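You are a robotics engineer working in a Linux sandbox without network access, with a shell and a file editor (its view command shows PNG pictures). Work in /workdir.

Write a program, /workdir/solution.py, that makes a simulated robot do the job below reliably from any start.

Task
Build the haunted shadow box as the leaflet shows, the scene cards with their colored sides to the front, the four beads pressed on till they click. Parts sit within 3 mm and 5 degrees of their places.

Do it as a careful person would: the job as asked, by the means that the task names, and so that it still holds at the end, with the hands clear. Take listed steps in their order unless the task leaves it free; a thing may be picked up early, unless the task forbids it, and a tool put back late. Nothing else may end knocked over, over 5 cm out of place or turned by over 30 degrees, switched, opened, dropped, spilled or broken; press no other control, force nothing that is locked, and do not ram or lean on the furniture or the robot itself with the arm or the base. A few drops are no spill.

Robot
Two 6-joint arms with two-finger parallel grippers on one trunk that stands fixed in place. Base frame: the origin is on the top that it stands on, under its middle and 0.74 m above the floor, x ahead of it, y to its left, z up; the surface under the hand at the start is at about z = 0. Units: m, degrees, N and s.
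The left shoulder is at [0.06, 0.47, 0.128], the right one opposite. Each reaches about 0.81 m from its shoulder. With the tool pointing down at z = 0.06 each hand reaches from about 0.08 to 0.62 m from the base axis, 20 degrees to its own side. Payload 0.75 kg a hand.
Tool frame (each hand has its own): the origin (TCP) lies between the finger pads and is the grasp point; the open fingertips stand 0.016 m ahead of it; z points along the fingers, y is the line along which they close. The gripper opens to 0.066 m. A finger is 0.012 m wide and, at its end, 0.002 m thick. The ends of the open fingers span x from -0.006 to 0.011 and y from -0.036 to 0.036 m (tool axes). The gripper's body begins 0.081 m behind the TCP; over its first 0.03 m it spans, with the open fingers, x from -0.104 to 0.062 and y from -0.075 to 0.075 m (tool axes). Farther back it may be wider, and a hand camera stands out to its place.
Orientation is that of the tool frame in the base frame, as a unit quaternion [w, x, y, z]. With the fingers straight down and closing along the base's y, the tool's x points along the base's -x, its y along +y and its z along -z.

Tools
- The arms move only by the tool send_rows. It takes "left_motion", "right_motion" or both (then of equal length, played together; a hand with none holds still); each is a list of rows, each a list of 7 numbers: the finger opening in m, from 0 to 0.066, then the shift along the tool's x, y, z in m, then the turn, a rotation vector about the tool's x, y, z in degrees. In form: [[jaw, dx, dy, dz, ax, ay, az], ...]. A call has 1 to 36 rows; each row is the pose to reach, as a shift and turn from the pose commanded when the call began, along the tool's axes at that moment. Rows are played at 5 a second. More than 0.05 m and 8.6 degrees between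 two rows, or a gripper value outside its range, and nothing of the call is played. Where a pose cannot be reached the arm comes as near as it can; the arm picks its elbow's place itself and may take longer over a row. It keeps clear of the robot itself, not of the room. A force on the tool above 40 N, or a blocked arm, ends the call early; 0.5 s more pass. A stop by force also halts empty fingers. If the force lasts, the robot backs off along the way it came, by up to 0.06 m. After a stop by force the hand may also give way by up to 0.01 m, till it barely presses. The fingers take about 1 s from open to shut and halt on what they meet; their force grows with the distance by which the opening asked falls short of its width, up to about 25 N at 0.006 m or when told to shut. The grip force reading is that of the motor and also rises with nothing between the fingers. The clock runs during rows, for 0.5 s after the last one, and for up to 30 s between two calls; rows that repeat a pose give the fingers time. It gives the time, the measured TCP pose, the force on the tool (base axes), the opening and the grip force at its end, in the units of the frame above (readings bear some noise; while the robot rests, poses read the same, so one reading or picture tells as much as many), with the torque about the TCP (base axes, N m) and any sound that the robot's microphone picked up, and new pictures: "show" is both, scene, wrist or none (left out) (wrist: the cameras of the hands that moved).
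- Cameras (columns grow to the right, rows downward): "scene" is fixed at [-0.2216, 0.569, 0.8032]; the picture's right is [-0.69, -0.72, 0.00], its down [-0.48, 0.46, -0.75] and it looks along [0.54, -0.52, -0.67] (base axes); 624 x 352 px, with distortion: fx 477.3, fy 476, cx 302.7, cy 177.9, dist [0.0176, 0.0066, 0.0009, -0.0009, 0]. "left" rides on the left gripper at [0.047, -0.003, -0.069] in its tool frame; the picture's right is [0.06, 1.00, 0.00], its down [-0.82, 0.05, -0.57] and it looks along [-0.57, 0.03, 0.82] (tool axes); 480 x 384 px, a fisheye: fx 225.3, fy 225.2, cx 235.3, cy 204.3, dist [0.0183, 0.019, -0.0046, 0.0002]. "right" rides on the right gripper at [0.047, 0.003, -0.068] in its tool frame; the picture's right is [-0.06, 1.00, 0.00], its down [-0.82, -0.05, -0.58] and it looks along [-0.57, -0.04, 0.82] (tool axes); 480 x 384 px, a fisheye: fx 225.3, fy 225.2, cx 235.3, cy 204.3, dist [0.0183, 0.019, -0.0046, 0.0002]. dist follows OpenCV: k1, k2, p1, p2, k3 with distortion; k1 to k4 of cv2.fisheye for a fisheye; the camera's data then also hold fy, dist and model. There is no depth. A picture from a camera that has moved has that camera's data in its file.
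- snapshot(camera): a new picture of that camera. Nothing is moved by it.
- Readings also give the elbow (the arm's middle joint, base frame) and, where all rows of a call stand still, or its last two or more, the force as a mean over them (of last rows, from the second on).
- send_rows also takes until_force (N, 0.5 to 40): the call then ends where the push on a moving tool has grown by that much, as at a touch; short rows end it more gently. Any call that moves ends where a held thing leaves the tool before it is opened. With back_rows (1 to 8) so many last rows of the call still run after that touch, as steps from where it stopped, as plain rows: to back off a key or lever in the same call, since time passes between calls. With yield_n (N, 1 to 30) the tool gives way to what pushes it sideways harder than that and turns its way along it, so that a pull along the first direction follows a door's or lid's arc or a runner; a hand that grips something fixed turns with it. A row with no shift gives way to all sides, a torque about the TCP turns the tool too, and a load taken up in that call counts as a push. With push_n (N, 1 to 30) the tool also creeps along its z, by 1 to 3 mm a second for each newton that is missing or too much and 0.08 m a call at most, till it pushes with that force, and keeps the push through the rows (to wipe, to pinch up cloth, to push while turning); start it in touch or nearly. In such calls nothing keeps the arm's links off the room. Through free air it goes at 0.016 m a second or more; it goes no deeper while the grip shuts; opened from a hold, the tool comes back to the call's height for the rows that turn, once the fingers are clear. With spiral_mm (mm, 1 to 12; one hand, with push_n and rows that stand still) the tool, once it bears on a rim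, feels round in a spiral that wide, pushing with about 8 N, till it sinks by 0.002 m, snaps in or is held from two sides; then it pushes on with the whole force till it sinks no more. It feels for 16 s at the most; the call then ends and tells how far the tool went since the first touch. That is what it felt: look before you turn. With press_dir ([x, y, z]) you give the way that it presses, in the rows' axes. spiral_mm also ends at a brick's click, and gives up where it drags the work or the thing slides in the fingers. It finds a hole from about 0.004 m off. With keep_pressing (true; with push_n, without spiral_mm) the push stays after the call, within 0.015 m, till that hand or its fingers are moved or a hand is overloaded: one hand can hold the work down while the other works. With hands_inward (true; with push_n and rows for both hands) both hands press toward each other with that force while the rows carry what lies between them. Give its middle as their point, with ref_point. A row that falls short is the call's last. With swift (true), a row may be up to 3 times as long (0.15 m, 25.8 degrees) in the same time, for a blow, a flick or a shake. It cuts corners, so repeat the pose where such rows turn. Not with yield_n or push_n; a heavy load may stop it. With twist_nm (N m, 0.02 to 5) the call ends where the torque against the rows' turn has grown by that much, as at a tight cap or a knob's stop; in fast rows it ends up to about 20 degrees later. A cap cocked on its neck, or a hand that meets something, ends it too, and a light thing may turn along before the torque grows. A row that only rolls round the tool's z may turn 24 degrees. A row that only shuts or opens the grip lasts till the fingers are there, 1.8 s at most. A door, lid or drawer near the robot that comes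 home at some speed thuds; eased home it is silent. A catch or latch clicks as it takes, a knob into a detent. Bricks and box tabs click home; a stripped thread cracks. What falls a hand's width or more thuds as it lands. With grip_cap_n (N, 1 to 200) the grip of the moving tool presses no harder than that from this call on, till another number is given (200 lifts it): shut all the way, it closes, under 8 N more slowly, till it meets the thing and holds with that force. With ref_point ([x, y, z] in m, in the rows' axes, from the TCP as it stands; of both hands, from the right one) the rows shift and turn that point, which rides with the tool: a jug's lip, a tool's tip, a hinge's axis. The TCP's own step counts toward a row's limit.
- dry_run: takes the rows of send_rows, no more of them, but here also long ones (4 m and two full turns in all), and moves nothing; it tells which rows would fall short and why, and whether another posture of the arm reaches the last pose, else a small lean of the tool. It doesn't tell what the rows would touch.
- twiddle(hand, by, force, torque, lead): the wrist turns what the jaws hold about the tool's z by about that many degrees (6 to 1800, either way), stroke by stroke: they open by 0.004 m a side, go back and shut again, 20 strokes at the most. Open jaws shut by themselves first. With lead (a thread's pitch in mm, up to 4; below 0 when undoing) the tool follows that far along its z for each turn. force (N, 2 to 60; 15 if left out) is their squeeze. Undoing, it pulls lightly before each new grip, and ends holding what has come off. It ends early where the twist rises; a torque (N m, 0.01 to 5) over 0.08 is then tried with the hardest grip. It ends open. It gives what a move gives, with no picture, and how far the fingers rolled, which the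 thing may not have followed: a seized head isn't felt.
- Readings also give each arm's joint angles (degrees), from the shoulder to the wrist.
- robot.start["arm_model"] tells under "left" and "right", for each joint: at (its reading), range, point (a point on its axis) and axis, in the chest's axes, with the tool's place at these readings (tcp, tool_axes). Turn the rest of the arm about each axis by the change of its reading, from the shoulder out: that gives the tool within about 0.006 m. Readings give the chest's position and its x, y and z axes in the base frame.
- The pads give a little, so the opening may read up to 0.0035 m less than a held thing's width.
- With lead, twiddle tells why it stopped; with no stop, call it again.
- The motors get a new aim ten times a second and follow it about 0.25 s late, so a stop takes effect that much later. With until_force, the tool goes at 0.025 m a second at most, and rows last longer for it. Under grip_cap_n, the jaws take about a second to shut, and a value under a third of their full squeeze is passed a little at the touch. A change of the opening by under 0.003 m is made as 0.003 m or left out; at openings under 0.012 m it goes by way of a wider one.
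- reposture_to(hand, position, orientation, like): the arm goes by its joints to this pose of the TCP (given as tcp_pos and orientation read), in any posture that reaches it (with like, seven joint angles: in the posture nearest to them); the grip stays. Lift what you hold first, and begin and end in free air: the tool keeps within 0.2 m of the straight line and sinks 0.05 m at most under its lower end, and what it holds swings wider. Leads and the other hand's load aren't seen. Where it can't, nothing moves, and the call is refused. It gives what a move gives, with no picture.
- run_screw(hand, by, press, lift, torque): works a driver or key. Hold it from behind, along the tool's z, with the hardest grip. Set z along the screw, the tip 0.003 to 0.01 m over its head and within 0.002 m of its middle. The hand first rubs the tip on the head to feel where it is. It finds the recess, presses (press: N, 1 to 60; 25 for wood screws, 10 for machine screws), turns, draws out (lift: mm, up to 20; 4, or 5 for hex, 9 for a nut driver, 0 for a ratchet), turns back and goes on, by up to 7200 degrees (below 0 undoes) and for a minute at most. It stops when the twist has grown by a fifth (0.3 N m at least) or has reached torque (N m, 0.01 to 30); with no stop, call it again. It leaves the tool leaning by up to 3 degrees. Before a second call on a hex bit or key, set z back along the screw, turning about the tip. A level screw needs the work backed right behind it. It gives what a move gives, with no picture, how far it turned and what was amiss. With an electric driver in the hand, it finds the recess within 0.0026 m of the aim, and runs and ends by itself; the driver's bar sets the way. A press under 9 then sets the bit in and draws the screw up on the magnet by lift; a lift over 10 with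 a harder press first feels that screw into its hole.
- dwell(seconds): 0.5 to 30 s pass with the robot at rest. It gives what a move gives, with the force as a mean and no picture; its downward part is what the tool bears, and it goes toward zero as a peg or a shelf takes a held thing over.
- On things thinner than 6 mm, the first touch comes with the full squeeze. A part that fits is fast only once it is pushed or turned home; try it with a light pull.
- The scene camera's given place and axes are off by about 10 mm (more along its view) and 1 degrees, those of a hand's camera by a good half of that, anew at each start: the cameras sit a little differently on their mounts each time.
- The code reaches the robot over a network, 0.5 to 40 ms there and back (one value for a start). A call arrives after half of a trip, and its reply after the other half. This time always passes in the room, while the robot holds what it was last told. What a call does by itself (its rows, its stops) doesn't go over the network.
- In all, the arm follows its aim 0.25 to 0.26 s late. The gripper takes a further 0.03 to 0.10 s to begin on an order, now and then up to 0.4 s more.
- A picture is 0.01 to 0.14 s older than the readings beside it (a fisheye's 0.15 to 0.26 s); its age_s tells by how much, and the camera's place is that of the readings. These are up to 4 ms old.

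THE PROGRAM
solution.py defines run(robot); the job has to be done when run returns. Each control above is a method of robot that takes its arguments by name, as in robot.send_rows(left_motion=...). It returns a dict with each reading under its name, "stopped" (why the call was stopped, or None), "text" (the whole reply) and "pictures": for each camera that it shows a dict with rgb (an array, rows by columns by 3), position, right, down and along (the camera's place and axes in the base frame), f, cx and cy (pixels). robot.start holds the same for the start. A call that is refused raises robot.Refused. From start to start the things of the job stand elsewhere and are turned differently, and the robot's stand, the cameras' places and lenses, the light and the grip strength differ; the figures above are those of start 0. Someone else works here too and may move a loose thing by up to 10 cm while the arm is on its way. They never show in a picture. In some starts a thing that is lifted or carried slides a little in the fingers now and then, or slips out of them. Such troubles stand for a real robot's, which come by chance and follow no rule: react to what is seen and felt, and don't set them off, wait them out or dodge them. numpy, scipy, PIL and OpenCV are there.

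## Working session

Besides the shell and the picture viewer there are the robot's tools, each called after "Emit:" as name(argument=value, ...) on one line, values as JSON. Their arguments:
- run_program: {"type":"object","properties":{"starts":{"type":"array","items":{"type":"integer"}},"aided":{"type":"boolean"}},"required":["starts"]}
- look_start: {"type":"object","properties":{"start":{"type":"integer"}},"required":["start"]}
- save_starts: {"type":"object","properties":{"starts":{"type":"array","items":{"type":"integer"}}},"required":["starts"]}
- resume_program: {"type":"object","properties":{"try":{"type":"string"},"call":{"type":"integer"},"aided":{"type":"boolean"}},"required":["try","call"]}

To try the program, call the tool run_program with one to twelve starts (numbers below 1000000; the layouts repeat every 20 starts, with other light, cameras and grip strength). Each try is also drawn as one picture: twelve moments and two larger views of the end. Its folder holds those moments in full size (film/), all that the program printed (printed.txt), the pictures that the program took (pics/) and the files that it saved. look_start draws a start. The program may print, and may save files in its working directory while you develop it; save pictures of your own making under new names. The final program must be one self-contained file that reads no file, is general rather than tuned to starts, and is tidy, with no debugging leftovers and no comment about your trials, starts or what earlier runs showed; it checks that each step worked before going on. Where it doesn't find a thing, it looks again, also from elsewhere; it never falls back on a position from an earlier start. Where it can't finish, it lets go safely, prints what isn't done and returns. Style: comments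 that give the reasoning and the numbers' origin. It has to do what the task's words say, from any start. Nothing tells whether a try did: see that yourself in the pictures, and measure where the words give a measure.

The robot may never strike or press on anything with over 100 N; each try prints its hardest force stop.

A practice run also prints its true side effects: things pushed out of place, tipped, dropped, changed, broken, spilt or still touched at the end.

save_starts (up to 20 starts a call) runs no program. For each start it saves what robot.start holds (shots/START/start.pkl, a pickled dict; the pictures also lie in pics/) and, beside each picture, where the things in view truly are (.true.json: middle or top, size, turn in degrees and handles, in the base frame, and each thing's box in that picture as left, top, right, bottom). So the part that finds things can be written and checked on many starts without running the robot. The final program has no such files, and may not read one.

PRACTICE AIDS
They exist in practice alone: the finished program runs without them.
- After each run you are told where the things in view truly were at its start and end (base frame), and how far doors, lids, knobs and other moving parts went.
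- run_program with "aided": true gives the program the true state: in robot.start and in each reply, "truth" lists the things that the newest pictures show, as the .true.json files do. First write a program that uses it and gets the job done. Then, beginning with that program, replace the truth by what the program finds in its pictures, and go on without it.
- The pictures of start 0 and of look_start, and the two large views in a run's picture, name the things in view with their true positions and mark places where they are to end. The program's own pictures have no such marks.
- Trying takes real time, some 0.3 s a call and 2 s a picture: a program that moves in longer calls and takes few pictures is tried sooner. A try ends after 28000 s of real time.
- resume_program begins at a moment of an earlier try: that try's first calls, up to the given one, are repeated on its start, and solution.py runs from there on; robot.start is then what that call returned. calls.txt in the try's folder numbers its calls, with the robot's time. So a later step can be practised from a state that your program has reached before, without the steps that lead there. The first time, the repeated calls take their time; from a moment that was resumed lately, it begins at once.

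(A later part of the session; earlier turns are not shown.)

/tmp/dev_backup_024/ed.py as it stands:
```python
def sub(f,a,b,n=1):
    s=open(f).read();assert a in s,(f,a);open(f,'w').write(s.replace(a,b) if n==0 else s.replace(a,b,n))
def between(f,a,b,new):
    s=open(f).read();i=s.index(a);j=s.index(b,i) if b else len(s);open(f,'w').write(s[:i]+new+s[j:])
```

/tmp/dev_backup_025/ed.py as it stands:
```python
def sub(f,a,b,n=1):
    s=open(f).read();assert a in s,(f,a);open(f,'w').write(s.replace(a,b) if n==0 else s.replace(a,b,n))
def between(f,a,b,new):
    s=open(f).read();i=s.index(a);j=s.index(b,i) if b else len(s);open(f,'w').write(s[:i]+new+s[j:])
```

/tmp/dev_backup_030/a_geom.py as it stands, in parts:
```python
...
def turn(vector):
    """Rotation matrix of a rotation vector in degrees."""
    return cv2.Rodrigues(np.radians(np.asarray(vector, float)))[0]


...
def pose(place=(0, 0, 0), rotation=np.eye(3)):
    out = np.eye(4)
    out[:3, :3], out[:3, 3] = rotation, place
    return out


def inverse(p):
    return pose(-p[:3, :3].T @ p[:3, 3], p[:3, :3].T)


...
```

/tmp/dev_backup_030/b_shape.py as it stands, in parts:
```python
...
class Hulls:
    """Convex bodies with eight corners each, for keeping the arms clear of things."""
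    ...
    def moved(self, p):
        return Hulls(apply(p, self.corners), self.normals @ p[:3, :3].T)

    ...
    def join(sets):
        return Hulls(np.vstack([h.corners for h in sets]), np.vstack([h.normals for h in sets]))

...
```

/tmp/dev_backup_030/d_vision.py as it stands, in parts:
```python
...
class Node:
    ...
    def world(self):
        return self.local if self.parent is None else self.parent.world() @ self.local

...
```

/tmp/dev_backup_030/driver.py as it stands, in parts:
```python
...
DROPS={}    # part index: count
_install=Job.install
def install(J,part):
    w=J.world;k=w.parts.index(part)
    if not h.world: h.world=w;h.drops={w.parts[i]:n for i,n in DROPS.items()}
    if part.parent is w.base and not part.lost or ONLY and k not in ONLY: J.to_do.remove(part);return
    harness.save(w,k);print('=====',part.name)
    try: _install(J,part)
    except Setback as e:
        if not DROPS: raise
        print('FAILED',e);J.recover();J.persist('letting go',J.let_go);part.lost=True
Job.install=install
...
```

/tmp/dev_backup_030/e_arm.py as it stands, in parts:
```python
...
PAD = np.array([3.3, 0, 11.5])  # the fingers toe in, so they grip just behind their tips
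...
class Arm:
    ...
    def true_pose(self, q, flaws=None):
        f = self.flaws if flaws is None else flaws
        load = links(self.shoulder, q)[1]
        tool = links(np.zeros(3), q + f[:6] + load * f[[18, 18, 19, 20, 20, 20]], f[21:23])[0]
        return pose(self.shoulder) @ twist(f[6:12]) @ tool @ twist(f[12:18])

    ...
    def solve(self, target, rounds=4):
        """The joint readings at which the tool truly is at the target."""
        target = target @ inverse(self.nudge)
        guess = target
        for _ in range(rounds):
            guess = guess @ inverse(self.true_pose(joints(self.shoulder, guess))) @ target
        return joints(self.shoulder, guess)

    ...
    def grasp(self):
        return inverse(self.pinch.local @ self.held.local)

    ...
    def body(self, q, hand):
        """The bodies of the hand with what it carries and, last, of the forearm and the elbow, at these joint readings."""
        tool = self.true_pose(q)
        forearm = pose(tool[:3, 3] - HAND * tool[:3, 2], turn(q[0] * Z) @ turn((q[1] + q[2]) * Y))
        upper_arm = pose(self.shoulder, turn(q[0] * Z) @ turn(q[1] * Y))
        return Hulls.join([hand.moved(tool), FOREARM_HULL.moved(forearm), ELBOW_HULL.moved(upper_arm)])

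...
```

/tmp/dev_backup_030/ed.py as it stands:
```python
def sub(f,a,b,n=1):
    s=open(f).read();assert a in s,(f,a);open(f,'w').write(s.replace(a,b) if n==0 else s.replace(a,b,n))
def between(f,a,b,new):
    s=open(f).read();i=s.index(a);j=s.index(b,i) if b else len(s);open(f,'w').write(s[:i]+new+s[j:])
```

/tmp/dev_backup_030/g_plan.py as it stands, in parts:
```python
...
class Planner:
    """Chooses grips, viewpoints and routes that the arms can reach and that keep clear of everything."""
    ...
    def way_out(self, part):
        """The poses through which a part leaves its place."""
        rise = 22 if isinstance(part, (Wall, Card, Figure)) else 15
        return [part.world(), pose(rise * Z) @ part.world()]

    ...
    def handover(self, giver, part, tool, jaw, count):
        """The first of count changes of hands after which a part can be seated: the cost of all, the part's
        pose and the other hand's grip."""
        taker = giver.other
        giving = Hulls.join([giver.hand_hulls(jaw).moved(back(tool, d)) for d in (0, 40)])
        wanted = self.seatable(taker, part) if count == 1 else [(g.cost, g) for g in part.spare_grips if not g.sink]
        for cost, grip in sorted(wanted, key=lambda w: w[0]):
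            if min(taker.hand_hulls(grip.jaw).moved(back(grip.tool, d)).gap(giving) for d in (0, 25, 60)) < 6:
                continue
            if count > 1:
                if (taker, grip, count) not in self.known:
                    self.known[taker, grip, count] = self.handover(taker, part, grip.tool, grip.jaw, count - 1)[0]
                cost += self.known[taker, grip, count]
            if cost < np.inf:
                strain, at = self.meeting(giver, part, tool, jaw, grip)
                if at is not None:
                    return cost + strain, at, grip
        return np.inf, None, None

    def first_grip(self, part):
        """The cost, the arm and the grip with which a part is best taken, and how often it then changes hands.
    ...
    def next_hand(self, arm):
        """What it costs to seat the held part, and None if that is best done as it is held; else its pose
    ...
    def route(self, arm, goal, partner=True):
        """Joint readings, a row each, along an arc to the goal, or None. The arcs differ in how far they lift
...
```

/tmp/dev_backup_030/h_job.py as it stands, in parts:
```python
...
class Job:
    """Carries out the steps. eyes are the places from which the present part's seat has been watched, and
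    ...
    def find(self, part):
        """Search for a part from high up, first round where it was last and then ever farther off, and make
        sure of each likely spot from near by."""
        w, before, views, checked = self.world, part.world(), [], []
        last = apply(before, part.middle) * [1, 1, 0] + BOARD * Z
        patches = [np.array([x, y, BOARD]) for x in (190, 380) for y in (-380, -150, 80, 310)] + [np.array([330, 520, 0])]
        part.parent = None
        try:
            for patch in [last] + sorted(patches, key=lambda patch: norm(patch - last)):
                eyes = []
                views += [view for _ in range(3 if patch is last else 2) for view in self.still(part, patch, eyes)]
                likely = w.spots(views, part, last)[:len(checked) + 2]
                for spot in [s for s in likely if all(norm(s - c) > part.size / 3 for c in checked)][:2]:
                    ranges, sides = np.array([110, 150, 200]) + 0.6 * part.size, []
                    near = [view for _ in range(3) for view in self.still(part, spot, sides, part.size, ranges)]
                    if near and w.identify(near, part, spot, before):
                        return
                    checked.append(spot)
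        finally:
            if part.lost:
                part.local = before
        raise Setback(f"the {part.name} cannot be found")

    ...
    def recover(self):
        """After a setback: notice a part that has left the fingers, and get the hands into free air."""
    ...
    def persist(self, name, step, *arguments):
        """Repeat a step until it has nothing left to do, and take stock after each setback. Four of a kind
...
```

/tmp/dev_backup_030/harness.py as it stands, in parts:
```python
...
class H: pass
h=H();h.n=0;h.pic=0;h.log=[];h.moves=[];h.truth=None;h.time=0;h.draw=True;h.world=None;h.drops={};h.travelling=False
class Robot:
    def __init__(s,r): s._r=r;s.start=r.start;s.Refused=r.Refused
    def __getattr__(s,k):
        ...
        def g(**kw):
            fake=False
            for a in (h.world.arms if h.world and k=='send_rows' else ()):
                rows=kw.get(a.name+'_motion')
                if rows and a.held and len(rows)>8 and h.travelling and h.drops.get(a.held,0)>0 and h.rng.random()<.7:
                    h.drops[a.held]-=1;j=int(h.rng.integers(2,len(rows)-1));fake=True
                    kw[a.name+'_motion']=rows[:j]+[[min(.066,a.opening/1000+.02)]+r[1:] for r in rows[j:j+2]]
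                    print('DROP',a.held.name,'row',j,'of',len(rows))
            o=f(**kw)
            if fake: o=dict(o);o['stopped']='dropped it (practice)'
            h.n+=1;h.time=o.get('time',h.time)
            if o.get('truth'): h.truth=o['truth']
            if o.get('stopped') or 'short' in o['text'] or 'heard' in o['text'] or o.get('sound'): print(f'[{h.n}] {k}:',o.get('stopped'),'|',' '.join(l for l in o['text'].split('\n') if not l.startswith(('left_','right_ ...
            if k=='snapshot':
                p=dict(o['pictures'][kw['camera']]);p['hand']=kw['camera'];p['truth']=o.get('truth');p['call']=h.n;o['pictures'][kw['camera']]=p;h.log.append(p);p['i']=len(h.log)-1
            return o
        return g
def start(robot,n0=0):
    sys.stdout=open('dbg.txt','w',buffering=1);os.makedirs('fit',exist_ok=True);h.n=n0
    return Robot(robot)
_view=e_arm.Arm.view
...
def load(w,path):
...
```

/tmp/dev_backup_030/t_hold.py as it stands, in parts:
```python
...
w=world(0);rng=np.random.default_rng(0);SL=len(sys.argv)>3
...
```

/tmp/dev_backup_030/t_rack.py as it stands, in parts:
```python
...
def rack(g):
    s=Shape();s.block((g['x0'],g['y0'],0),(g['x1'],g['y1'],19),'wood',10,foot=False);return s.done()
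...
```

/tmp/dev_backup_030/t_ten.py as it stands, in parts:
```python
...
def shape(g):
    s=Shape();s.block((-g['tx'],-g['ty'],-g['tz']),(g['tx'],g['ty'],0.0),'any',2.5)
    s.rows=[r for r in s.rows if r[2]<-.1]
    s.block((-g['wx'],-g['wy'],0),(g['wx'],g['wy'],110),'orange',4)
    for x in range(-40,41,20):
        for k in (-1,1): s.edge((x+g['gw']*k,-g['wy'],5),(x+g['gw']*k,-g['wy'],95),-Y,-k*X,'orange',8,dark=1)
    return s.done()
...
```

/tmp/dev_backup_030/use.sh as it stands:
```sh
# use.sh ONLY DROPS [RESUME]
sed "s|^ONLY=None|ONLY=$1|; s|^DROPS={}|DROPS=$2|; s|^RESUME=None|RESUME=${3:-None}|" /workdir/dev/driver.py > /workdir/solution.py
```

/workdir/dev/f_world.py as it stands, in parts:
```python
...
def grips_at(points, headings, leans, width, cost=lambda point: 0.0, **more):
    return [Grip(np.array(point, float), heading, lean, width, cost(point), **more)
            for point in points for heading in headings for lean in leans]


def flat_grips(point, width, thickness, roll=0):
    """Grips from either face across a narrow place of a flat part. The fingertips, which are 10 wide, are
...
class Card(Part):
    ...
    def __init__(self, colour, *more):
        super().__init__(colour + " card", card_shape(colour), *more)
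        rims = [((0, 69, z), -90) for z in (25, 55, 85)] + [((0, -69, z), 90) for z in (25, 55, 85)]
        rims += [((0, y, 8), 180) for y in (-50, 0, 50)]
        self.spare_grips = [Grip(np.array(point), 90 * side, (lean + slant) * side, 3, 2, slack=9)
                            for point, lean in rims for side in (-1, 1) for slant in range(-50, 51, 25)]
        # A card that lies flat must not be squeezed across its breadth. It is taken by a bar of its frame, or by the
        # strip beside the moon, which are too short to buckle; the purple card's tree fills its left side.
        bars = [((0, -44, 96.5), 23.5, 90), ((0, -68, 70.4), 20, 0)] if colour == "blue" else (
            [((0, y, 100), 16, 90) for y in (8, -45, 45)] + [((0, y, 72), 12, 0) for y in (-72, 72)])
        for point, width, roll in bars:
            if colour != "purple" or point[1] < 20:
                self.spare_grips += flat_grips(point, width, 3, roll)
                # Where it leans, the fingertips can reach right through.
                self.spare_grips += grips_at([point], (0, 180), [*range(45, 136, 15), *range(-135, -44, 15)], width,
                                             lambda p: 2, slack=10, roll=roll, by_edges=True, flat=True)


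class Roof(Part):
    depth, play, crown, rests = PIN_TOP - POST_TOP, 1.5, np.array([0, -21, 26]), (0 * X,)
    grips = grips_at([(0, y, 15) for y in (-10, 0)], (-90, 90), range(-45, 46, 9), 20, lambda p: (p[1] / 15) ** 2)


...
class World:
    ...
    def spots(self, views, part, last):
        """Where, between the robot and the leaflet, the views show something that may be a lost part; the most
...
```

```bash
cd /workdir/dev; python3 - <<'E'
from ed import *
sub('f_world.py','''lambda p: 2, slack=10, roll=roll, by_edges=True, flat=True)''','''lambda p: 2, slack=10, roll=roll, by_edges=True)''')
sub('g_plan.py','''for g in part.spare_grips if not g.sink]''','''for g in part.spare_grips if not g.swivel.any()]''')
E
cat > t_lean.py <<'E'
"""offline: grips for a card leaning in the rack. t_lean.py run"""
import sys,time,pickle
A=sys.argv[:];del sys.argv[1:]
from t_hold import *
import harness,multiprocessing as mp
np.set_printoptions(precision=2)
XS=dict(zip(range(4,9),(-46,0,92,-92,46)))
def poses(k):
    """resting poses in the rack's frame"""
    others=[XS[j] for j in range(k+1,9)];x0=XS[k]
    for side in (-1,1):
        near=[x for x in others if (x-x0)*side>0];wall=min(near,key=lambda x:abs(x-x0)) if near else None
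        for foot in (x0-side*25,x0+side*5,x0+side*20):
            d=None if wall is None else abs(wall-foot)-3
            if d is None or d>107: tilt=90
            else: tilt=np.degrees(max(np.arctan2(d,94),0) if np.hypot(d,94)<108 else np.arcsin(d/108))
            for dy in (-25,10): yield pose((foot,-35+dy,19+1.5*np.sin(np.radians(tilt))),turn(side*tilt*Y)),(side,foot,round(tilt),dy)
def job(a):
    run,k=a;out=[];P=Planner(w)
    for rel,tag in poses(k):
        harness.load(w,f'../runs/{run}/cp_{k}.pkl');part=w.parts[k]
        for p in w.parts: p.lost=False
        part.parent,part.local=w.rack,rel;t=time.process_time()
        cost,arm,grip,count=P.first_grip(part)
        out.append(f"{run[-2:]} {part.name} {tag} cost {cost:.1f} "+(f"{arm.name} n={count} {'sink' if grip.sink else 'thru' if grip.swivel.any() else 'face'}" if grip else 'NONE')+f' t={time.process_time()-t:.0f}')
    return out
if __name__=='__main__':
    with mp.Pool(2) as p:
        for r in p.imap(job,[(r,k) for r in eval(A[1]) for k in eval(A[2])]): print('\n'.join(r),flush=True)
E
time OMP_NUM_THREADS=1 timeout 570 python3 t_lean.py "['026_start59']" "[4,5,6,7,8]"
```

```text
59 blue card (-1, -21, 39, -25) cost 13.3 left n=1 thru t=2
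59 blue card (-1, -21, 39, 10) cost 13.3 left n=1 thru t=2
59 blue card (-1, -51, 22, -25) cost 14.0 left n=1 thru t=2
59 blue card (-1, -51, 22, 10) cost 14.0 left n=1 thru t=2
59 blue card (-1, -66, 14, -25) cost inf NONE t=1
59 blue card (-1, -66, 14, 10) cost inf NONE t=1
59 blue card (1, -71, 39, -25) cost 13.4 left n=1 thru t=2
59 blue card (1, -71, 39, 10) cost 11.1 left n=1 face t=2
59 blue card (1, -41, 22, -25) cost 13.4 left n=1 thru t=2
59 blue card (1, -41, 22, 10) cost 11.5 left n=1 face t=2
59 blue card (1, -26, 14, -25) cost inf NONE t=1
59 blue card (1, -26, 14, 10) cost 14.0 left n=1 face t=2
59 purple card (-1, 25, 90, -25) cost inf NONE t=1
59 purple card (-1, 25, 90, 10) cost 10.7 left n=1 sink t=2
59 purple card (-1, -5, 51, -25) cost 13.2 left n=1 thru t=2
59 purple card (-1, -5, 51, 10) cost 13.2 left n=1 thru t=2
59 purple card (-1, -20, 40, -25) cost 12.5 left n=1 thru t=2
59 purple card (-1, -20, 40, 10) cost 12.5 left n=1 thru t=2
59 purple card (1, -25, 39, -25) cost 12.3 left n=1 thru t=2
59 purple card (1, -25, 39, 10) cost 11.6 left n=1 face t=2
59 purple card (1, 5, 22, -25) cost 12.6 left n=1 thru t=2
59 purple card (1, 5, 22, 10) cost 11.9 left n=1 face t=2
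59 purple card (1, 20, 14, -25) cost 13.6 right n=1 face t=2
59 purple card (1, 20, 14, 10) cost 14.5 left n=1 face t=2
59 black card (-1, 117, 39, -25) cost 11.8 left n=1 thru t=2
59 black card (-1, 117, 39, 10) cost 11.8 left n=1 thru t=2
59 black card (-1, 87, 22, -25) cost 12.7 left n=1 thru t=2
59 black card (-1, 87, 22, 10) cost 11.9 left n=1 face t=2
59 black card (-1, 72, 14, -25) cost inf NONE t=1
59 black card (-1, 72, 14, 10) cost 14.6 left n=1 face t=2
59 black card (1, 67, 90, -25) cost 12.7 left n=1 sink t=2
59 black card (1, 67, 90, 10) cost inf NONE t=1
59 black card (1, 97, 90, -25) cost inf NONE t=1
59 black card (1, 97, 90, 10) cost inf NONE t=1
59 black card (1, 112, 90, -25) cost inf NONE t=1
59 black card (1, 112, 90, 10) cost inf NONE t=1
59 green card (-1, -67, 90, -25) cost 8.4 left n=1 sink t=2
59 green card (-1, -67, 90, 10) cost 8.4 left n=1 sink t=2
59 green card (-1, -97, 90, -25) cost 8.3 left n=1 sink t=2
59 green card (-1, -97, 90, 10) cost 8.3 left n=1 sink t=2
59 green card (-1, -112, 90, -25) cost 8.3 left n=1 sink t=2
59 green card (-1, -112, 90, 10) cost 8.3 left n=1 sink t=2
59 green card (1, -117, 90, -25) cost 11.1 left n=1 sink t=2
59 green card (1, -117, 90, 10) cost 10.6 left n=1 sink t=2
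59 green card (1, -87, 90, -25) cost 10.5 left n=1 sink t=2
59 green card (1, -87, 90, 10) cost 10.6 left n=1 sink t=2
59 green card (1, -72, 90, -25) cost 10.5 left n=1 sink t=2
59 green card (1, -72, 90, 10) cost 10.6 left n=1 sink t=2
59 white card (-1, 71, 90, -25) cost 11.6 left n=1 sink t=3
59 white card (-1, 71, 90, 10) cost 11.0 left n=1 sink t=2
59 white card (-1, 41, 90, -25) cost 11.6 left n=1 sink t=3
59 white card (-1, 41, 90, 10) cost 11.0 left n=1 sink t=2
59 white card (-1, 26, 90, -25) cost 11.6 left n=1 sink t=3
59 white card (-1, 26, 90, 10) cost 11.0 left n=1 sink t=2
59 white card (1, 21, 90, -25) cost 11.1 left n=1 sink t=2
59 white card (1, 21, 90, 10) cost 10.9 left n=1 sink t=2
59 white card (1, 51, 90, -25) cost 11.0 left n=1 sink t=1
59 white card (1, 51, 90, 10) cost 11.0 left n=1 sink t=2
59 white card (1, 66, 90, -25) cost 9.7 left n=1 sink t=1
59 white card (1, 66, 90, 10) cost 9.6 left n=1 sink t=2
real	1m4.318s
user	1m50.678s
sys	0m0.115s
```

```bash
cd /workdir/dev; python3 - <<'E'
from ed import *
between('f_world.py','''        bars = [((0, -44, 96.5)''','''                # Where it leans''','''        bars = [((0, y, 100), 16, 90) for y in (8, -45, 45)] + [((0, y, 72), 12, 0) for y in (-72, 72)]
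        bars = {"blue": [((0, -44, 96.5), 23.5, 90), ((0, -68, 70.4), 20, 0)], "purple": [b for b in bars if b[0][1] < 20],
                "black": bars + [((0, y, 13), 26, 90) for y in (-45, 45)]}.get(colour, bars)
        for point, width, roll in bars:
            self.spare_grips += flat_grips(point, width, 3, roll)
''')
between('f_world.py','''                # Where it leans''','''

class Roof''','''            # Where it leans, the fingertips can reach right through.
            self.spare_grips += grips_at([point], (0, 180), [*range(45, 136, 15), *range(-135, -44, 15)], width, lambda p: 2,
                                         slack=10, roll=roll, by_edges=True)
''')
sub('t_lean.py','''        out.append(f"{run''','''        note=''
        if grip:
            tool=P.way_out(part)[1]@grip.tool;arm.q=arm.solve(tool);arm.tool.local=arm.true_pose(arm.q);arm.pinch.local=pose(PAD);arm.opening=arm.jaw=grip.width
            o=arm.other;o.q=np.array([-20*o.side,-14,95,0,90,0.]);o.tool.local=o.true_pose(o.q)
            part.parent,part.local=arm.pinch,inverse(grip.tool@pose(PAD));arm.held,arm.grip=part,grip
            c,change=P.next_hand(arm)
            if change:
                path=P.route(arm,arm.solve(change[0]@arm.grasp()));note=' NOROUTE' if path is None else f' rows {len(path)}'
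                if path is not None:
                    p=np.vstack([arm.q,path]);fine=np.array([np.interp(np.arange(0,len(p)-.9,.25),np.arange(len(p)),x) for x in p.T]).T
                    O=Hulls.join([n.shape.hulls.moved(n.world()) for n in w.cards if n is not part]);h=arm.load();G=np.array([arm.body(q,h).gap(O) for q in fine]);note+=f' gap start {G[0]:.1f} min {G.min():.1f}'
            arm.held=None;arm.opening=arm.jaw=66
        tag=(*tag,note)
        out.append(f"{run''')
E
time OMP_NUM_THREADS=1 timeout 570 python3 t_lean.py "['026_start59']" "[4,5,6,7]"
```

```text
59 blue card (-1, -21, 39, -25, ' rows 23 gap start 7.8 min 7.8') cost 13.3 left n=1 thru t=3
59 blue card (-1, -21, 39, 10, ' rows 23 gap start 7.8 min 7.8') cost 13.3 left n=1 thru t=3
59 blue card (-1, -51, 22, -25, ' rows 22 gap start 6.5 min 4.5') cost 14.0 left n=1 thru t=3
59 blue card (-1, -51, 22, 10, ' rows 23 gap start 5.8 min 4.5') cost 14.0 left n=1 thru t=3
59 blue card (-1, -66, 14, -25, '') cost inf NONE t=1
59 blue card (-1, -66, 14, 10, '') cost inf NONE t=1
59 blue card (1, -71, 39, -25, ' rows 41 gap start 7.8 min 7.8') cost 13.4 left n=1 thru t=3
59 blue card (1, -71, 39, 10, ' rows 28 gap start 7.7 min 7.7') cost 11.1 left n=1 face t=2
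59 blue card (1, -41, 22, -25, ' rows 49 gap start 6.2 min 5.5') cost 13.4 left n=1 thru t=3
59 blue card (1, -41, 22, 10, ' rows 18 gap start 8.3 min 8.3') cost 11.5 left n=1 face t=2
59 blue card (1, -26, 14, -25, '') cost inf NONE t=1
59 blue card (1, -26, 14, 10, ' rows 34 gap start 5.3 min 5.3') cost 14.0 left n=1 face t=2
59 purple card (-1, 25, 90, -25, '') cost inf NONE t=1
59 purple card (-1, 25, 90, 10, ' rows 29 gap start 7.3 min -0.7') cost 10.7 left n=1 sink t=4
59 purple card (-1, -5, 51, -25, ' rows 49 gap start 0.3 min -0.3') cost 13.2 left n=1 thru t=3
59 purple card (-1, -5, 51, 10, ' rows 49 gap start 0.3 min -0.4') cost 13.2 left n=1 thru t=3
59 purple card (-1, -20, 40, -25, ' rows 49 gap start 7.5 min 7.5') cost 12.5 left n=1 thru t=3
59 purple card (-1, -20, 40, 10, ' rows 49 gap start 7.5 min 7.5') cost 12.5 left n=1 thru t=3
59 purple card (1, -25, 39, -25, ' rows 44 gap start 7.9 min 7.9') cost 12.3 left n=1 thru t=3
59 purple card (1, -25, 39, 10, ' rows 22 gap start 8.0 min 8.0') cost 11.6 left n=1 face t=2
59 purple card (1, 5, 22, -25, ' rows 47 gap start 8.5 min 8.5') cost 12.6 left n=1 thru t=3
59 purple card (1, 5, 22, 10, ' rows 18 gap start 8.6 min 8.6') cost 11.9 left n=1 face t=2
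59 purple card (1, 20, 14, -25, ' rows 19 gap start 5.2 min 5.2') cost 13.6 right n=1 face t=2
59 purple card (1, 20, 14, 10, ' rows 33 gap start 4.9 min 4.9') cost 14.5 left n=1 face t=3
59 black card (-1, 117, 39, -25, ' rows 15 gap start 7.8 min 7.8') cost 11.8 left n=1 thru t=2
59 black card (-1, 117, 39, 10, ' rows 16 gap start 7.8 min 7.8') cost 11.8 left n=1 thru t=3
59 black card (-1, 87, 22, -25, ' rows 20 gap start 5.6 min 3.1') cost 12.7 left n=1 thru t=3
59 black card (-1, 87, 22, 10, ' rows 20 gap start 8.2 min 5.1') cost 11.9 left n=1 face t=3
59 black card (-1, 72, 14, -25, '') cost inf NONE t=1
59 black card (-1, 72, 14, 10, ' rows 22 gap start 5.4 min 5.4') cost 14.6 left n=1 face t=3
59 black card (1, 67, 90, -25, ' rows 42 gap start 8.9 min 4.2') cost 12.7 left n=1 sink t=3
59 black card (1, 67, 90, 10, '') cost inf NONE t=1
59 black card (1, 97, 90, -25, ' rows 20 gap start 16.6 min 14.8') cost 10.8 left n=1 sink t=3
59 black card (1, 97, 90, 10, ' rows 20 gap start 16.6 min 14.6') cost 10.8 left n=1 sink t=3
59 black card (1, 112, 90, -25, ' rows 17 gap start 13.0 min 13.0') cost 22.2 left n=1 sink t=3
59 black card (1, 112, 90, 10, ' rows 20 gap start 28.9 min 18.5') cost 14.9 left n=1 sink t=3
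59 green card (-1, -67, 90, -25, ' rows 19 gap start 75.7 min 46.5') cost 8.4 left n=1 sink t=3
59 green card (-1, -67, 90, 10, ' rows 19 gap start 106.2 min 54.1') cost 8.4 left n=1 sink t=3
59 green card (-1, -97, 90, -25, ' rows 15 gap start 57.6 min 48.3') cost 8.3 left n=1 sink t=3
59 green card (-1, -97, 90, 10, ' rows 15 gap start 89.9 min 54.5') cost 8.3 left n=1 sink t=2
59 green card (-1, -112, 90, -25, ' rows 15 gap start 58.1 min 51.0') cost 8.3 left n=1 sink t=2
59 green card (-1, -112, 90, 10, ' rows 15 gap start 90.3 min 56.8') cost 8.3 left n=1 sink t=2
59 green card (1, -117, 90, -25, ' rows 18 gap start 20.1 min 20.1') cost 11.1 left n=1 sink t=3
59 green card (1, -117, 90, 10, ' rows 30 gap start 28.9 min 28.9') cost 10.6 left n=1 sink t=3
59 green card (1, -87, 90, -25, ' rows 17 gap start 23.2 min 23.2') cost 10.5 left n=1 sink t=3
59 green card (1, -87, 90, 10, ' rows 30 gap start 23.2 min 23.2') cost 10.6 left n=1 sink t=3
59 green card (1, -72, 90, -25, ' rows 17 gap start 8.2 min 8.2') cost 10.5 left n=1 sink t=3
59 green card (1, -72, 90, 10, ' rows 30 gap start 8.2 min 8.2') cost 10.6 left n=1 sink t=3
real	1m4.990s
user	2m2.270s
sys	0m0.100s
```

```bash
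cd /workdir/dev; python3 - <<'E'
from ed import *
sub('h_job.py','''                likely = w.spots(views, part, last)[:len(checked) + 2]
''','''                # A large part hardly bounces, and a plain one shows few edges.
                likely = [last] * int(part.size > 100) + w.spots(views, part, last)[:len(checked) + 2]
''')
sub('harness.py','''h.rng.random()<.7:
                    h.drops[a.held]-=1;j=int(h.rng.integers(2,len(rows)-1));fake=True''','''(h.early or h.rng.random()<.7):
                    h.drops[a.held]-=1;j=int(h.rng.integers(4,8) if h.early else h.rng.integers(2,len(rows)-1));fake=True''')
sub('harness.py','h.travelling=False\n','h.travelling=False;h.early=True;h.cap=1e9;h.t0=time.time()\n')
sub('harness.py','''            fake=False
''','''            fake=False
            if time.time()-h.t0>h.cap: raise RuntimeError('dev time cap')
''')
sub('harness.py','''def start(robot,n0=0):
''','''def start(robot,n0=0):
    h.t0=time.time()
''')
sub('driver.py','''_install=Job.install''','''h.cap=1000
_install=Job.install''')
sub('driver.py','''        if not DROPS: raise
        print('FAILED',e);J.recover();J.persist('letting go',J.let_go);part.lost=True''','''        raise''')
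E
grep -n "h.cap\|h.early" harness.py driver.py | cut -c1-120; cd /workdir; sh dev/use.sh "[2,3,4,5,6,7,8]" "{4:1,5:1,6:1,7:1,8:1}"
```

```text
harness.py:8:h=H();h.n=0;h.pic=0;h.log=[];h.moves=[];h.truth=None;h.time=0;h.draw=True;h.world=None;h.drops={};h.travell
harness.py:15:            if time.time()-h.t0>h.cap: raise RuntimeError('dev time cap')
harness.py:18:                if rows and a.held and len(rows)>8 and h.travelling and h.drops.get(a.held,0)>0 and (h.ear
harness.py:19:                    h.drops[a.held]-=1;j=int(h.rng.integers(4,8) if h.early else h.rng.integers(2,len(rows
driver.py:9:h.cap=1000
```

Emit:
run_program(starts=[41,42,45,46])

```text
start 41: the program ran to its end; ended at 412 s after 195 calls; force stops 0; side effects: none; picture: runs/031_start41/film.png
truly, at the start (base frame, m): shadow box base middle [0.34, -0.027, 0.073], turned -97.0 degrees; grooved wall middle [0.24, 0.332, 0.067], turned -82.0 degrees; grooved wall middle [0.363, 0.349, 0.067], turned -82.0 degrees; white scene card middle [0.368, 0.214, 0.059], turned -82.0 degrees; green scene card middle [0.229, 0.194, 0.059], turned -82.0 degrees; black scene card middle [0.412, 0.22, 0.059], turned -82.0 degrees; purple scene card middle [0.321, 0.207, 0.059], turned -82.0 degrees; blue scene card middle [0.275, 0.2, 0.059], turned -82.0 degrees; battery candle middle [0.364, -0.426, 0.041], turned -82.0 degrees; battery candle middle [0.431, -0.416, 0.041], turned -82.0 degrees; shadow box roof middle [0.37, -0.287, 0.032], turned -82.0 degrees; ghost figure middle [0.282, -0.362, 0.032], turned -82.0 degrees; pumpkin figure middle [0.264, -0.237, 0.03], turned -82.0 degrees; cat figure middle [0.273, -0.299, 0.034], turned -82.0 degrees; bat figure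 middle [0.291, -0.429, 0.027], turned -82.0 degrees; cap bead middle [0.215, -0.253, 0.028], turned 98.0 degrees
truly, at the end (base frame, m): shadow box base middle [0.34, -0.027, 0.073], turned -97.0 degrees; grooved wall middle [0.331, -0.107, 0.07], turned 83.0 degrees; grooved wall middle [0.349, 0.052, 0.07], turned -97.0 degrees; white scene card middle [0.368, 0.213, 0.059], turned -82.0 degrees; green scene card middle [0.229, 0.194, 0.059], turned -82.0 degrees; black scene card middle [0.411, 0.22, 0.059], turned -82.0 degrees; purple scene card middle [0.323, 0.208, 0.059], turned -82.0 degrees; blue scene card middle [0.311, 0.186, 0.071], turned -82.0 degrees; battery candle middle [0.364, -0.426, 0.041], turned -82.0 degrees; battery candle middle [0.431, -0.416, 0.041], turned -82.0 degrees; shadow box roof middle [0.37, -0.287, 0.032], turned -82.0 degrees; ghost figure middle [0.282, -0.362, 0.032], turned -82.0 degrees; pumpkin figure middle [0.264, -0.237, 0.03], turned -82.0 degrees; cat figure middle [0.273, -0.299, 0.034], turned -82.0 degrees; bat figure middle [0.291, -0.429, 0.027], turned -82.0 degrees; cap bead middle [0.215, -0.253, 0.028], turned 98.0 degrees

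start 42: the program ran to its end; ended at 684 s after 303 calls; force stops 0; side effects: none; picture: runs/031_start42/film.png
truly, at the start (base frame, m): shadow box base middle [0.289, -0.036, 0.073], turned -91.0 degrees; grooved wall middle [0.261, 0.345, 0.067], turned -90.0 degrees; grooved wall middle [0.385, 0.345, 0.067], turned -90.0 degrees; white scene card middle [0.371, 0.21, 0.059], turned -90.0 degrees; green scene card middle [0.231, 0.21, 0.059], turned -90.0 degrees; black scene card middle [0.415, 0.21, 0.059], turned -90.0 degrees; purple scene card middle [0.323, 0.21, 0.059], turned -90.0 degrees; blue scene card middle [0.277, 0.21, 0.059], turned -90.0 degrees; battery candle middle [0.335, -0.422, 0.041], turned -91.0 degrees; battery candle middle [0.403, -0.424, 0.041], turned -91.0 degrees; shadow box roof middle [0.364, -0.287, 0.032], turned -91.0 degrees; ghost figure middle [0.265, -0.346, 0.032], turned -91.0 degrees; pumpkin figure middle [0.268, -0.22, 0.03], turned -91.0 degrees; cat figure middle [0.266, -0.283, 0.034], turned -91.0 degrees; bat figure middle [0.263, -0.413, 0.027], turned -91.0 degrees; cap bead middle [0.217, -0.227, 0.028], turned 89.0 degrees
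truly, at the end (base frame, m): shadow box base middle [0.289, -0.036, 0.073], turned -91.0 degrees; grooved wall middle [0.287, -0.116, 0.07], turned 89.0 degrees; grooved wall middle [0.289, 0.044, 0.07], turned -91.0 degrees; white scene card middle [0.372, 0.21, 0.059], turned -90.0 degrees; green scene card middle [0.236, 0.32, 0.021], turned -150.0 degrees; black scene card middle [0.415, 0.21, 0.059], turned -90.0 degrees; purple scene card middle [0.309, -0.037, 0.076], turned -91.0 degrees; blue scene card middle [0.328, -0.037, 0.076], turned -91.0 degrees; battery candle middle [0.335, -0.422, 0.041], turned -91.0 degrees; battery candle middle [0.403, -0.424, 0.041], turned -91.0 degrees; shadow box roof middle [0.364, -0.287, 0.032], turned -91.0 degrees; ghost figure middle [0.265, -0.346, 0.032], turned -91.0 degrees; pumpkin figure middle [0.268, -0.22, 0.03], turned -91.0 degrees; cat figure middle [0.266, -0.283, 0.034], turned -91.0 degrees; bat figure middle [0.263, -0.413, 0.027], turned -91.0 degrees; cap bead middle [0.217, -0.227, 0.028], turned 89.0 degrees

start 45: the program ran to its end; ended at 441 s after 218 calls; force stops 0; side effects: none; picture: runs/031_start45/film.png
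truly, at the start (base frame, m): shadow box base middle [0.293, -0.034, 0.073], turned -89.0 degrees; grooved wall middle [0.261, 0.33, 0.067], turned -90.0 degrees; grooved wall middle [0.385, 0.33, 0.067], turned -90.0 degrees; white scene card middle [0.371, 0.195, 0.059], turned -90.0 degrees; green scene card middle [0.231, 0.195, 0.059], turned -90.0 degrees; black scene card middle [0.415, 0.195, 0.059], turned -90.0 degrees; purple scene card middle [0.323, 0.195, 0.059], turned -90.0 degrees; blue scene card middle [0.277, 0.195, 0.059], turned -90.0 degrees; battery candle middle [0.319, -0.422, 0.041], turned -98.0 degrees; battery candle middle [0.387, -0.432, 0.041], turned -98.0 degrees; shadow box roof middle [0.365, -0.291, 0.032], turned -98.0 degrees; ghost figure middle [0.259, -0.338, 0.032], turned -98.0 degrees; pumpkin figure middle [0.278, -0.213, 0.03], turned -98.0 degrees; cat figure middle [0.268, -0.275, 0.034], turned -98.0 degrees; bat figure middle [0.249, -0.405, 0.027], turned -98.0 degrees; cap bead middle [0.226, -0.214, 0.028], turned 82.0 degrees
truly, at the end (base frame, m): shadow box base middle [0.293, -0.034, 0.073], turned -89.0 degrees; grooved wall middle [0.294, -0.114, 0.07], turned 91.0 degrees; grooved wall middle [0.292, 0.046, 0.07], turned -89.0 degrees; white scene card middle [0.371, 0.195, 0.059], turned -90.0 degrees; green scene card middle [0.228, 0.195, 0.059], turned -90.0 degrees; black scene card middle [0.415, 0.195, 0.059], turned -90.0 degrees; purple scene card middle [0.261, 0.138, 0.066], turned -95.0 degrees; blue scene card middle [0.333, -0.034, 0.076], turned -89.0 degrees; battery candle middle [0.319, -0.422, 0.041], turned -98.0 degrees; battery candle middle [0.387, -0.432, 0.041], turned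 -98.0 degrees; shadow box roof middle [0.365, -0.291, 0.032], turned -98.0 degrees; ghost figure middle [0.259, -0.338, 0.032], turned -98.0 degrees; pumpkin figure middle [0.278, -0.213, 0.03], turned -98.0 degrees; cat figure middle [0.268, -0.275, 0.034], turned -98.0 degrees; bat figure middle [0.249, -0.405, 0.027], turned -98.0 degrees; cap bead middle [0.226, -0.214, 0.028], turned 82.0 degrees

start 46: the program ran to its end; ended at 722 s after 331 calls; force stops 0; side effects: scene graves is still touched; picture: runs/031_start46/film.png
truly, at the start (base frame, m): shadow box base middle [0.296, -0.038, 0.073], turned -94.0 degrees; grooved wall middle [0.276, 0.334, 0.067], turned -96.0 degrees; grooved wall middle [0.4, 0.321, 0.067], turned -96.0 degrees; white scene card middle [0.371, 0.188, 0.059], turned -96.0 degrees; green scene card middle [0.232, 0.203, 0.059], turned -96.0 degrees; black scene card middle [0.415, 0.184, 0.059], turned -96.0 degrees; purple scene card middle [0.324, 0.193, 0.059], turned -96.0 degrees; blue scene card middle [0.278, 0.198, 0.059], turned -96.0 degrees; battery candle middle [0.357, -0.4, 0.041], turned -89.0 degrees; battery candle middle [0.425, -0.398, 0.041], turned -89.0 degrees; shadow box roof middle [0.38, -0.263, 0.032], turned -89.0 degrees; ghost figure middle [0.283, -0.327, 0.032], turned -89.0 degrees; pumpkin figure middle [0.28, -0.2, 0.03], turned -89.0 degrees; cat figure middle [0.282, -0.263, 0.034], turned -89.0 degrees; bat figure middle [0.284, -0.394, 0.027], turned -89.0 degrees; cap bead middle [0.23, -0.21, 0.028], turned 91.0 degrees
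truly, at the end (base frame, m): shadow box base middle [0.296, -0.038, 0.073], turned -94.0 degrees; grooved wall middle [0.29, -0.117, 0.07], turned 86.0 degrees; grooved wall middle [0.302, 0.042, 0.07], turned -94.0 degrees; white scene card middle [0.369, 0.188, 0.059], turned -96.0 degrees; green scene card middle [0.232, 0.204, 0.08], turned -96.0 degrees; black scene card middle [0.296, -0.037, 0.076], turned -94.0 degrees; purple scene card middle [0.316, -0.039, 0.076], turned -94.0 degrees; blue scene card middle [0.336, -0.041, 0.076], turned -94.0 degrees; battery candle middle [0.357, -0.4, 0.041], turned -89.0 degrees; battery candle middle [0.425, -0.398, 0.041], turned -89.0 degrees; shadow box roof middle [0.38, -0.263, 0.032], turned -89.0 degrees; ghost figure middle [0.283, -0.327, 0.032], turned -89.0 degrees; pumpkin figure middle [0.28, -0.2, 0.03], turned -89.0 degrees; cat figure middle [0.282, -0.263, 0.034], turned -89.0 degrees; bat figure middle [0.284, -0.394, 0.027], turned -89.0 degrees; cap bead middle [0.23, -0.21, 0.028], turned 91.0 degrees
```

```bash
cd /workdir; cat > dev/sum3.sh <<'E'
for d in /workdir/runs/$1_start*; do echo "== $(basename $d)"; grep -v "^  \[\|^      \|^grip\|^hover\|^probe\|^seen\|^end\|^press\|^checkpoint\|^rocked\|^slid\|^  File\|^    \|^Traceback\|^===== wall\|^STEP pick [a-z ]*\[[0-9]*\] pic [0-9]*  $" $d/dbg.txt | sed 's/array//g; s/  */ /g' | cut -c1-130 | grep -v -i "heard.*snap" | grep -v "send_rows:" | tail -n +2 | head -${2:-36}; done
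E
sh dev/sum3.sh 031
```

```text
== 031_start41
===== blue card
DROP blue card row 7 of 23
blue card: the left arm dropped it (practice)
STEP find blue card [116] pic 38 
dbg [302. 170. 19.] 0.6 [ 3 41 40 9] [313. 184. 72.] [-0.21 -0. 0.98]
dbg twins [(0.83, ([-0.21, -0. , 0.98])), (0.49, ([-0.21, 0. , -0.98])), (0.01, ([ 0.21, -0. , -0.98])), (0.21, ([0.21, 0. , 0.98]
STEP pick blue card [131] pic 44 [] [313. 184. 72.]
blue card: the fingers missed the blue card
STEP pick blue card [142] pic 45 [] [313. 184. 72.]
blue card: the fingers missed the blue card
STEP pick blue card [151] pic 46 [] [318. 179. 72.]
blue card: the blue card is not where it was
STEP find blue card [153] pic 47 
dbg [318. 179. 19.] 0.58 [ 12 2 116 117] [316. 185. 70.] [-0.35 -0. 0.94]
dbg twins [(0.86, ([-0.35, -0. , 0.94])), (0.53, ([-0.35, 0. , -0.94])), (0.01, ([ 0.35, -0. , -0.94])), (0.38, ([0.35, 0. , 0.94]
STEP pick blue card [165] pic 53 [] [316. 185. 70.]
blue card: the fingers missed the blue card
STEP pick blue card [172] pic 54 [] [316. 185. 70.]
blue card: the fingers missed the blue card
STEP pick blue card [180] pic 55 [] [315. 185. 70.]
blue card: the fingers missed the blue card
STEP pick blue card [187] pic 56 [] [316. 185. 70.]
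blue card: the fingers missed the blue card
blue card: given up
Not done: blue card, purple card, black card, green card, white card, roof, bead, bead, bead, bead, pumpkin, ghost, cat, bat
calls 195 pics 57 time 411.8 cpu 91.209719702
== 031_start42
===== blue card
DROP blue card row 7 of 24
blue card: the left arm dropped it (practice)
STEP find blue card [113] pic 37 
dbg [278. 158. 19.] 0.23 [50 83 17 9] [268. 158. 51.] [0.85 0.02 0.53]
dbg [330. 128. 27.] 0.16 [ 28 65 111 10] [376. 65. 24.] [ 0.98 -0.08 -0.19]
dbg [378. 104. 8.] 0.3 [54 77 74 41] [375. 192. 20.] [ 0.96 -0.27 -0.03]
dbg [282. 232. 27.] 0.51 [113 121 37 34] [269. 158. 49.] [0.85 0. 0.53]
dbg twins [(0.49, ([0.85, 0. , 0.53])), (0.27, ([ 0.85, -0. , -0.53])), (0.04, ([-0.85, 0. , -0.53])), (0.05, ([-0.85, -0. , 0.53]
STEP pick blue card [148] pic 54 [] [269. 158. 49.]
STEP hand_over left [155] pic 55 
STEP hand_over right [172] pic 59 
===== purple card
DROP purple card row 6 of 15
purple card: the left arm dropped it (practice)
STEP find purple card [223] pic 73 
dbg [297. 95. 19.] 0.84 [14 7 3 42] [314. 135. 45.] [-0.9 -0.03 0.43]
dbg twins [(0.71, ([-0.9 , -0.03, 0.43])), (0.29, ([-0.9 , 0.03, -0.43])), (0.0, ([ 0.9 , -0.03, -0.43])), (0.14, ([0.9 , 0.02, 0.
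STEP pick purple card [236] pic 79 [] [314. 135. 45.]
purple card: the rack has moved
STEP pick purple card [240] pic 81 [] [314. 135. 45.]
STEP hand_over left [252] pic 82 
===== black card
black card: the rack has moved
black card: the rack has moved
black card: the rack has moved
black card: the rack has moved
black card: given up
Not done: black card, green card, white card, roof, bead, bead, bead, bead, pumpkin, ghost, cat, bat
calls 303 pics 102 time 684.4 cpu 204.632234784
== 031_start45
wall: the wall has slid in the fingers
===== blue card
DROP blue card row 6 of 18
blue card: the left arm dropped it (practice)
STEP find blue card [128] pic 39 
dbg [275. 105. 19.] 0.86 [ 3 4 68 69] [286. 129. 75.] [ 0.02 -0.03 1. ]
dbg twins [(0.89, ([ 0.02, -0.03, 1. ])), (0.47, ([ 0.02, 0.03, -1. ])), (0.01, ([-0.02, -0.03, -1. ])), (0.18, ([-0.02, 0.03, 1. 
STEP pick blue card [143] pic 45 [] [286. 129. 75.]
===== purple card
DROP purple card row 7 of 18
purple card: the left arm dropped it (practice)
STEP find purple card [183] pic 56 
dbg [268. 105. 19.] 0.53 [116 48 4 22] [253. 136. 66.] [ 0.58 -0.02 0.82]
dbg twins [(0.67, ([ 0.58, -0.02, 0.82])), (0.23, ([ 0.58, 0.02, -0.82])), (0.03, ([-0.58, -0.02, -0.82])), (0.11, ([-0.58, 0.02, 
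STEP pick purple card [196] pic 62 [] [253. 135. 66.]
purple card: the rack has moved
STEP pick purple card [202] pic 64 [] [253. 136. 66.]
purple card: the rack has moved
STEP pick purple card [207] pic 66 [] [253. 136. 66.]
purple card: the rack has moved
STEP pick purple card [212] pic 68 [] [253. 136. 66.]
purple card: the rack has moved
purple card: given up
Not done: purple card, black card, green card, white card, roof, bead, bead, bead, bead, pumpkin, ghost, cat, bat
calls 218 pics 70 time 441.2 cpu 105.707058646
== 031_start46
===== blue card
DROP blue card row 6 of 18
blue card: the left arm dropped it (practice)
STEP find blue card [117] pic 38 
dbg [268. 116. 19.] 0.55 [116 115 57 56] [296. 138. 73.] [-0.17 -0. 0.99]
dbg twins [(0.7, ([-0.17, -0. , 0.99])), (0.53, ([-0.17, 0. , -0.99])), (0.01, ([ 0.17, -0. , -0.99])), (0.22, ([0.17, 0. , 0.99])
STEP pick blue card [132] pic 44 [] [296. 138. 73.]
blue card: the blue card has slid in the fingers
===== purple card
DROP purple card row 6 of 18
purple card: the left arm dropped it (practice)
STEP find purple card [176] pic 57 
dbg [277. 123. 19.] 0.55 [ 6 8 42 3] [328. 141. 63.] [-0.6 0. 0.8]
dbg twins [(0.73, ([-0.6, 0. , 0.8])), (0.2, ([-0.6, -0. , -0.8])), (0.0, ([ 0.6, -0. , -0.8])), (0.02, ([ 0.6, -0. , 0.8]))]
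STEP pick purple card [189] pic 63 [] [328. 141. 63.]
STEP drag purple card [189] pic 63 
dbg drag [-25.98 15. 0. ] left [309.59 143.04 53.82] [ 0. 0. -1.]
STEP find purple card [194] pic 63 
dbg [302. 156. 19.] 0.58 [24 19 11 16] [332. 140. 66.] [-0.53 -0. 0.85]
dbg twins [(0.78, ([-0.53, -0. , 0.85])), (0.23, ([-0.53, -0. , -0.85])), (0.0, ([ 0.53, 0. , -0.85])), (0.13, ([0.53, 0. , 0.85])
STEP pick purple card [206] pic 69 [] [332. 140. 66.]
STEP hand_over left [214] pic 70 
STEP hand_over right [227] pic 74 
===== black card
DROP black card row 5 of 26
black card: the left arm dropped it (practice)
STEP find black card [268] pic 87 
dbg [419. 203. 19.] 0.66 [15 35 6 2] [479. 209. 15.] [-0.99 0.06 -0.16]
dbg twins [(0.4, ([-0.99, 0.06, -0.16])), (0.18, ([-0.99, -0.06, 0.16])), (0.15, ([0.99, 0.06, 0.16])), (0.25, ([ 0.99, -0.06, -0.
STEP pick black card [283] pic 93 [] [479. 209. 15.]
STEP hand_over left [290] pic 94 
===== green card
RuntimeError: dev time cap
calls 331 pics 107 time 721.8 cpu 187.817360801
```

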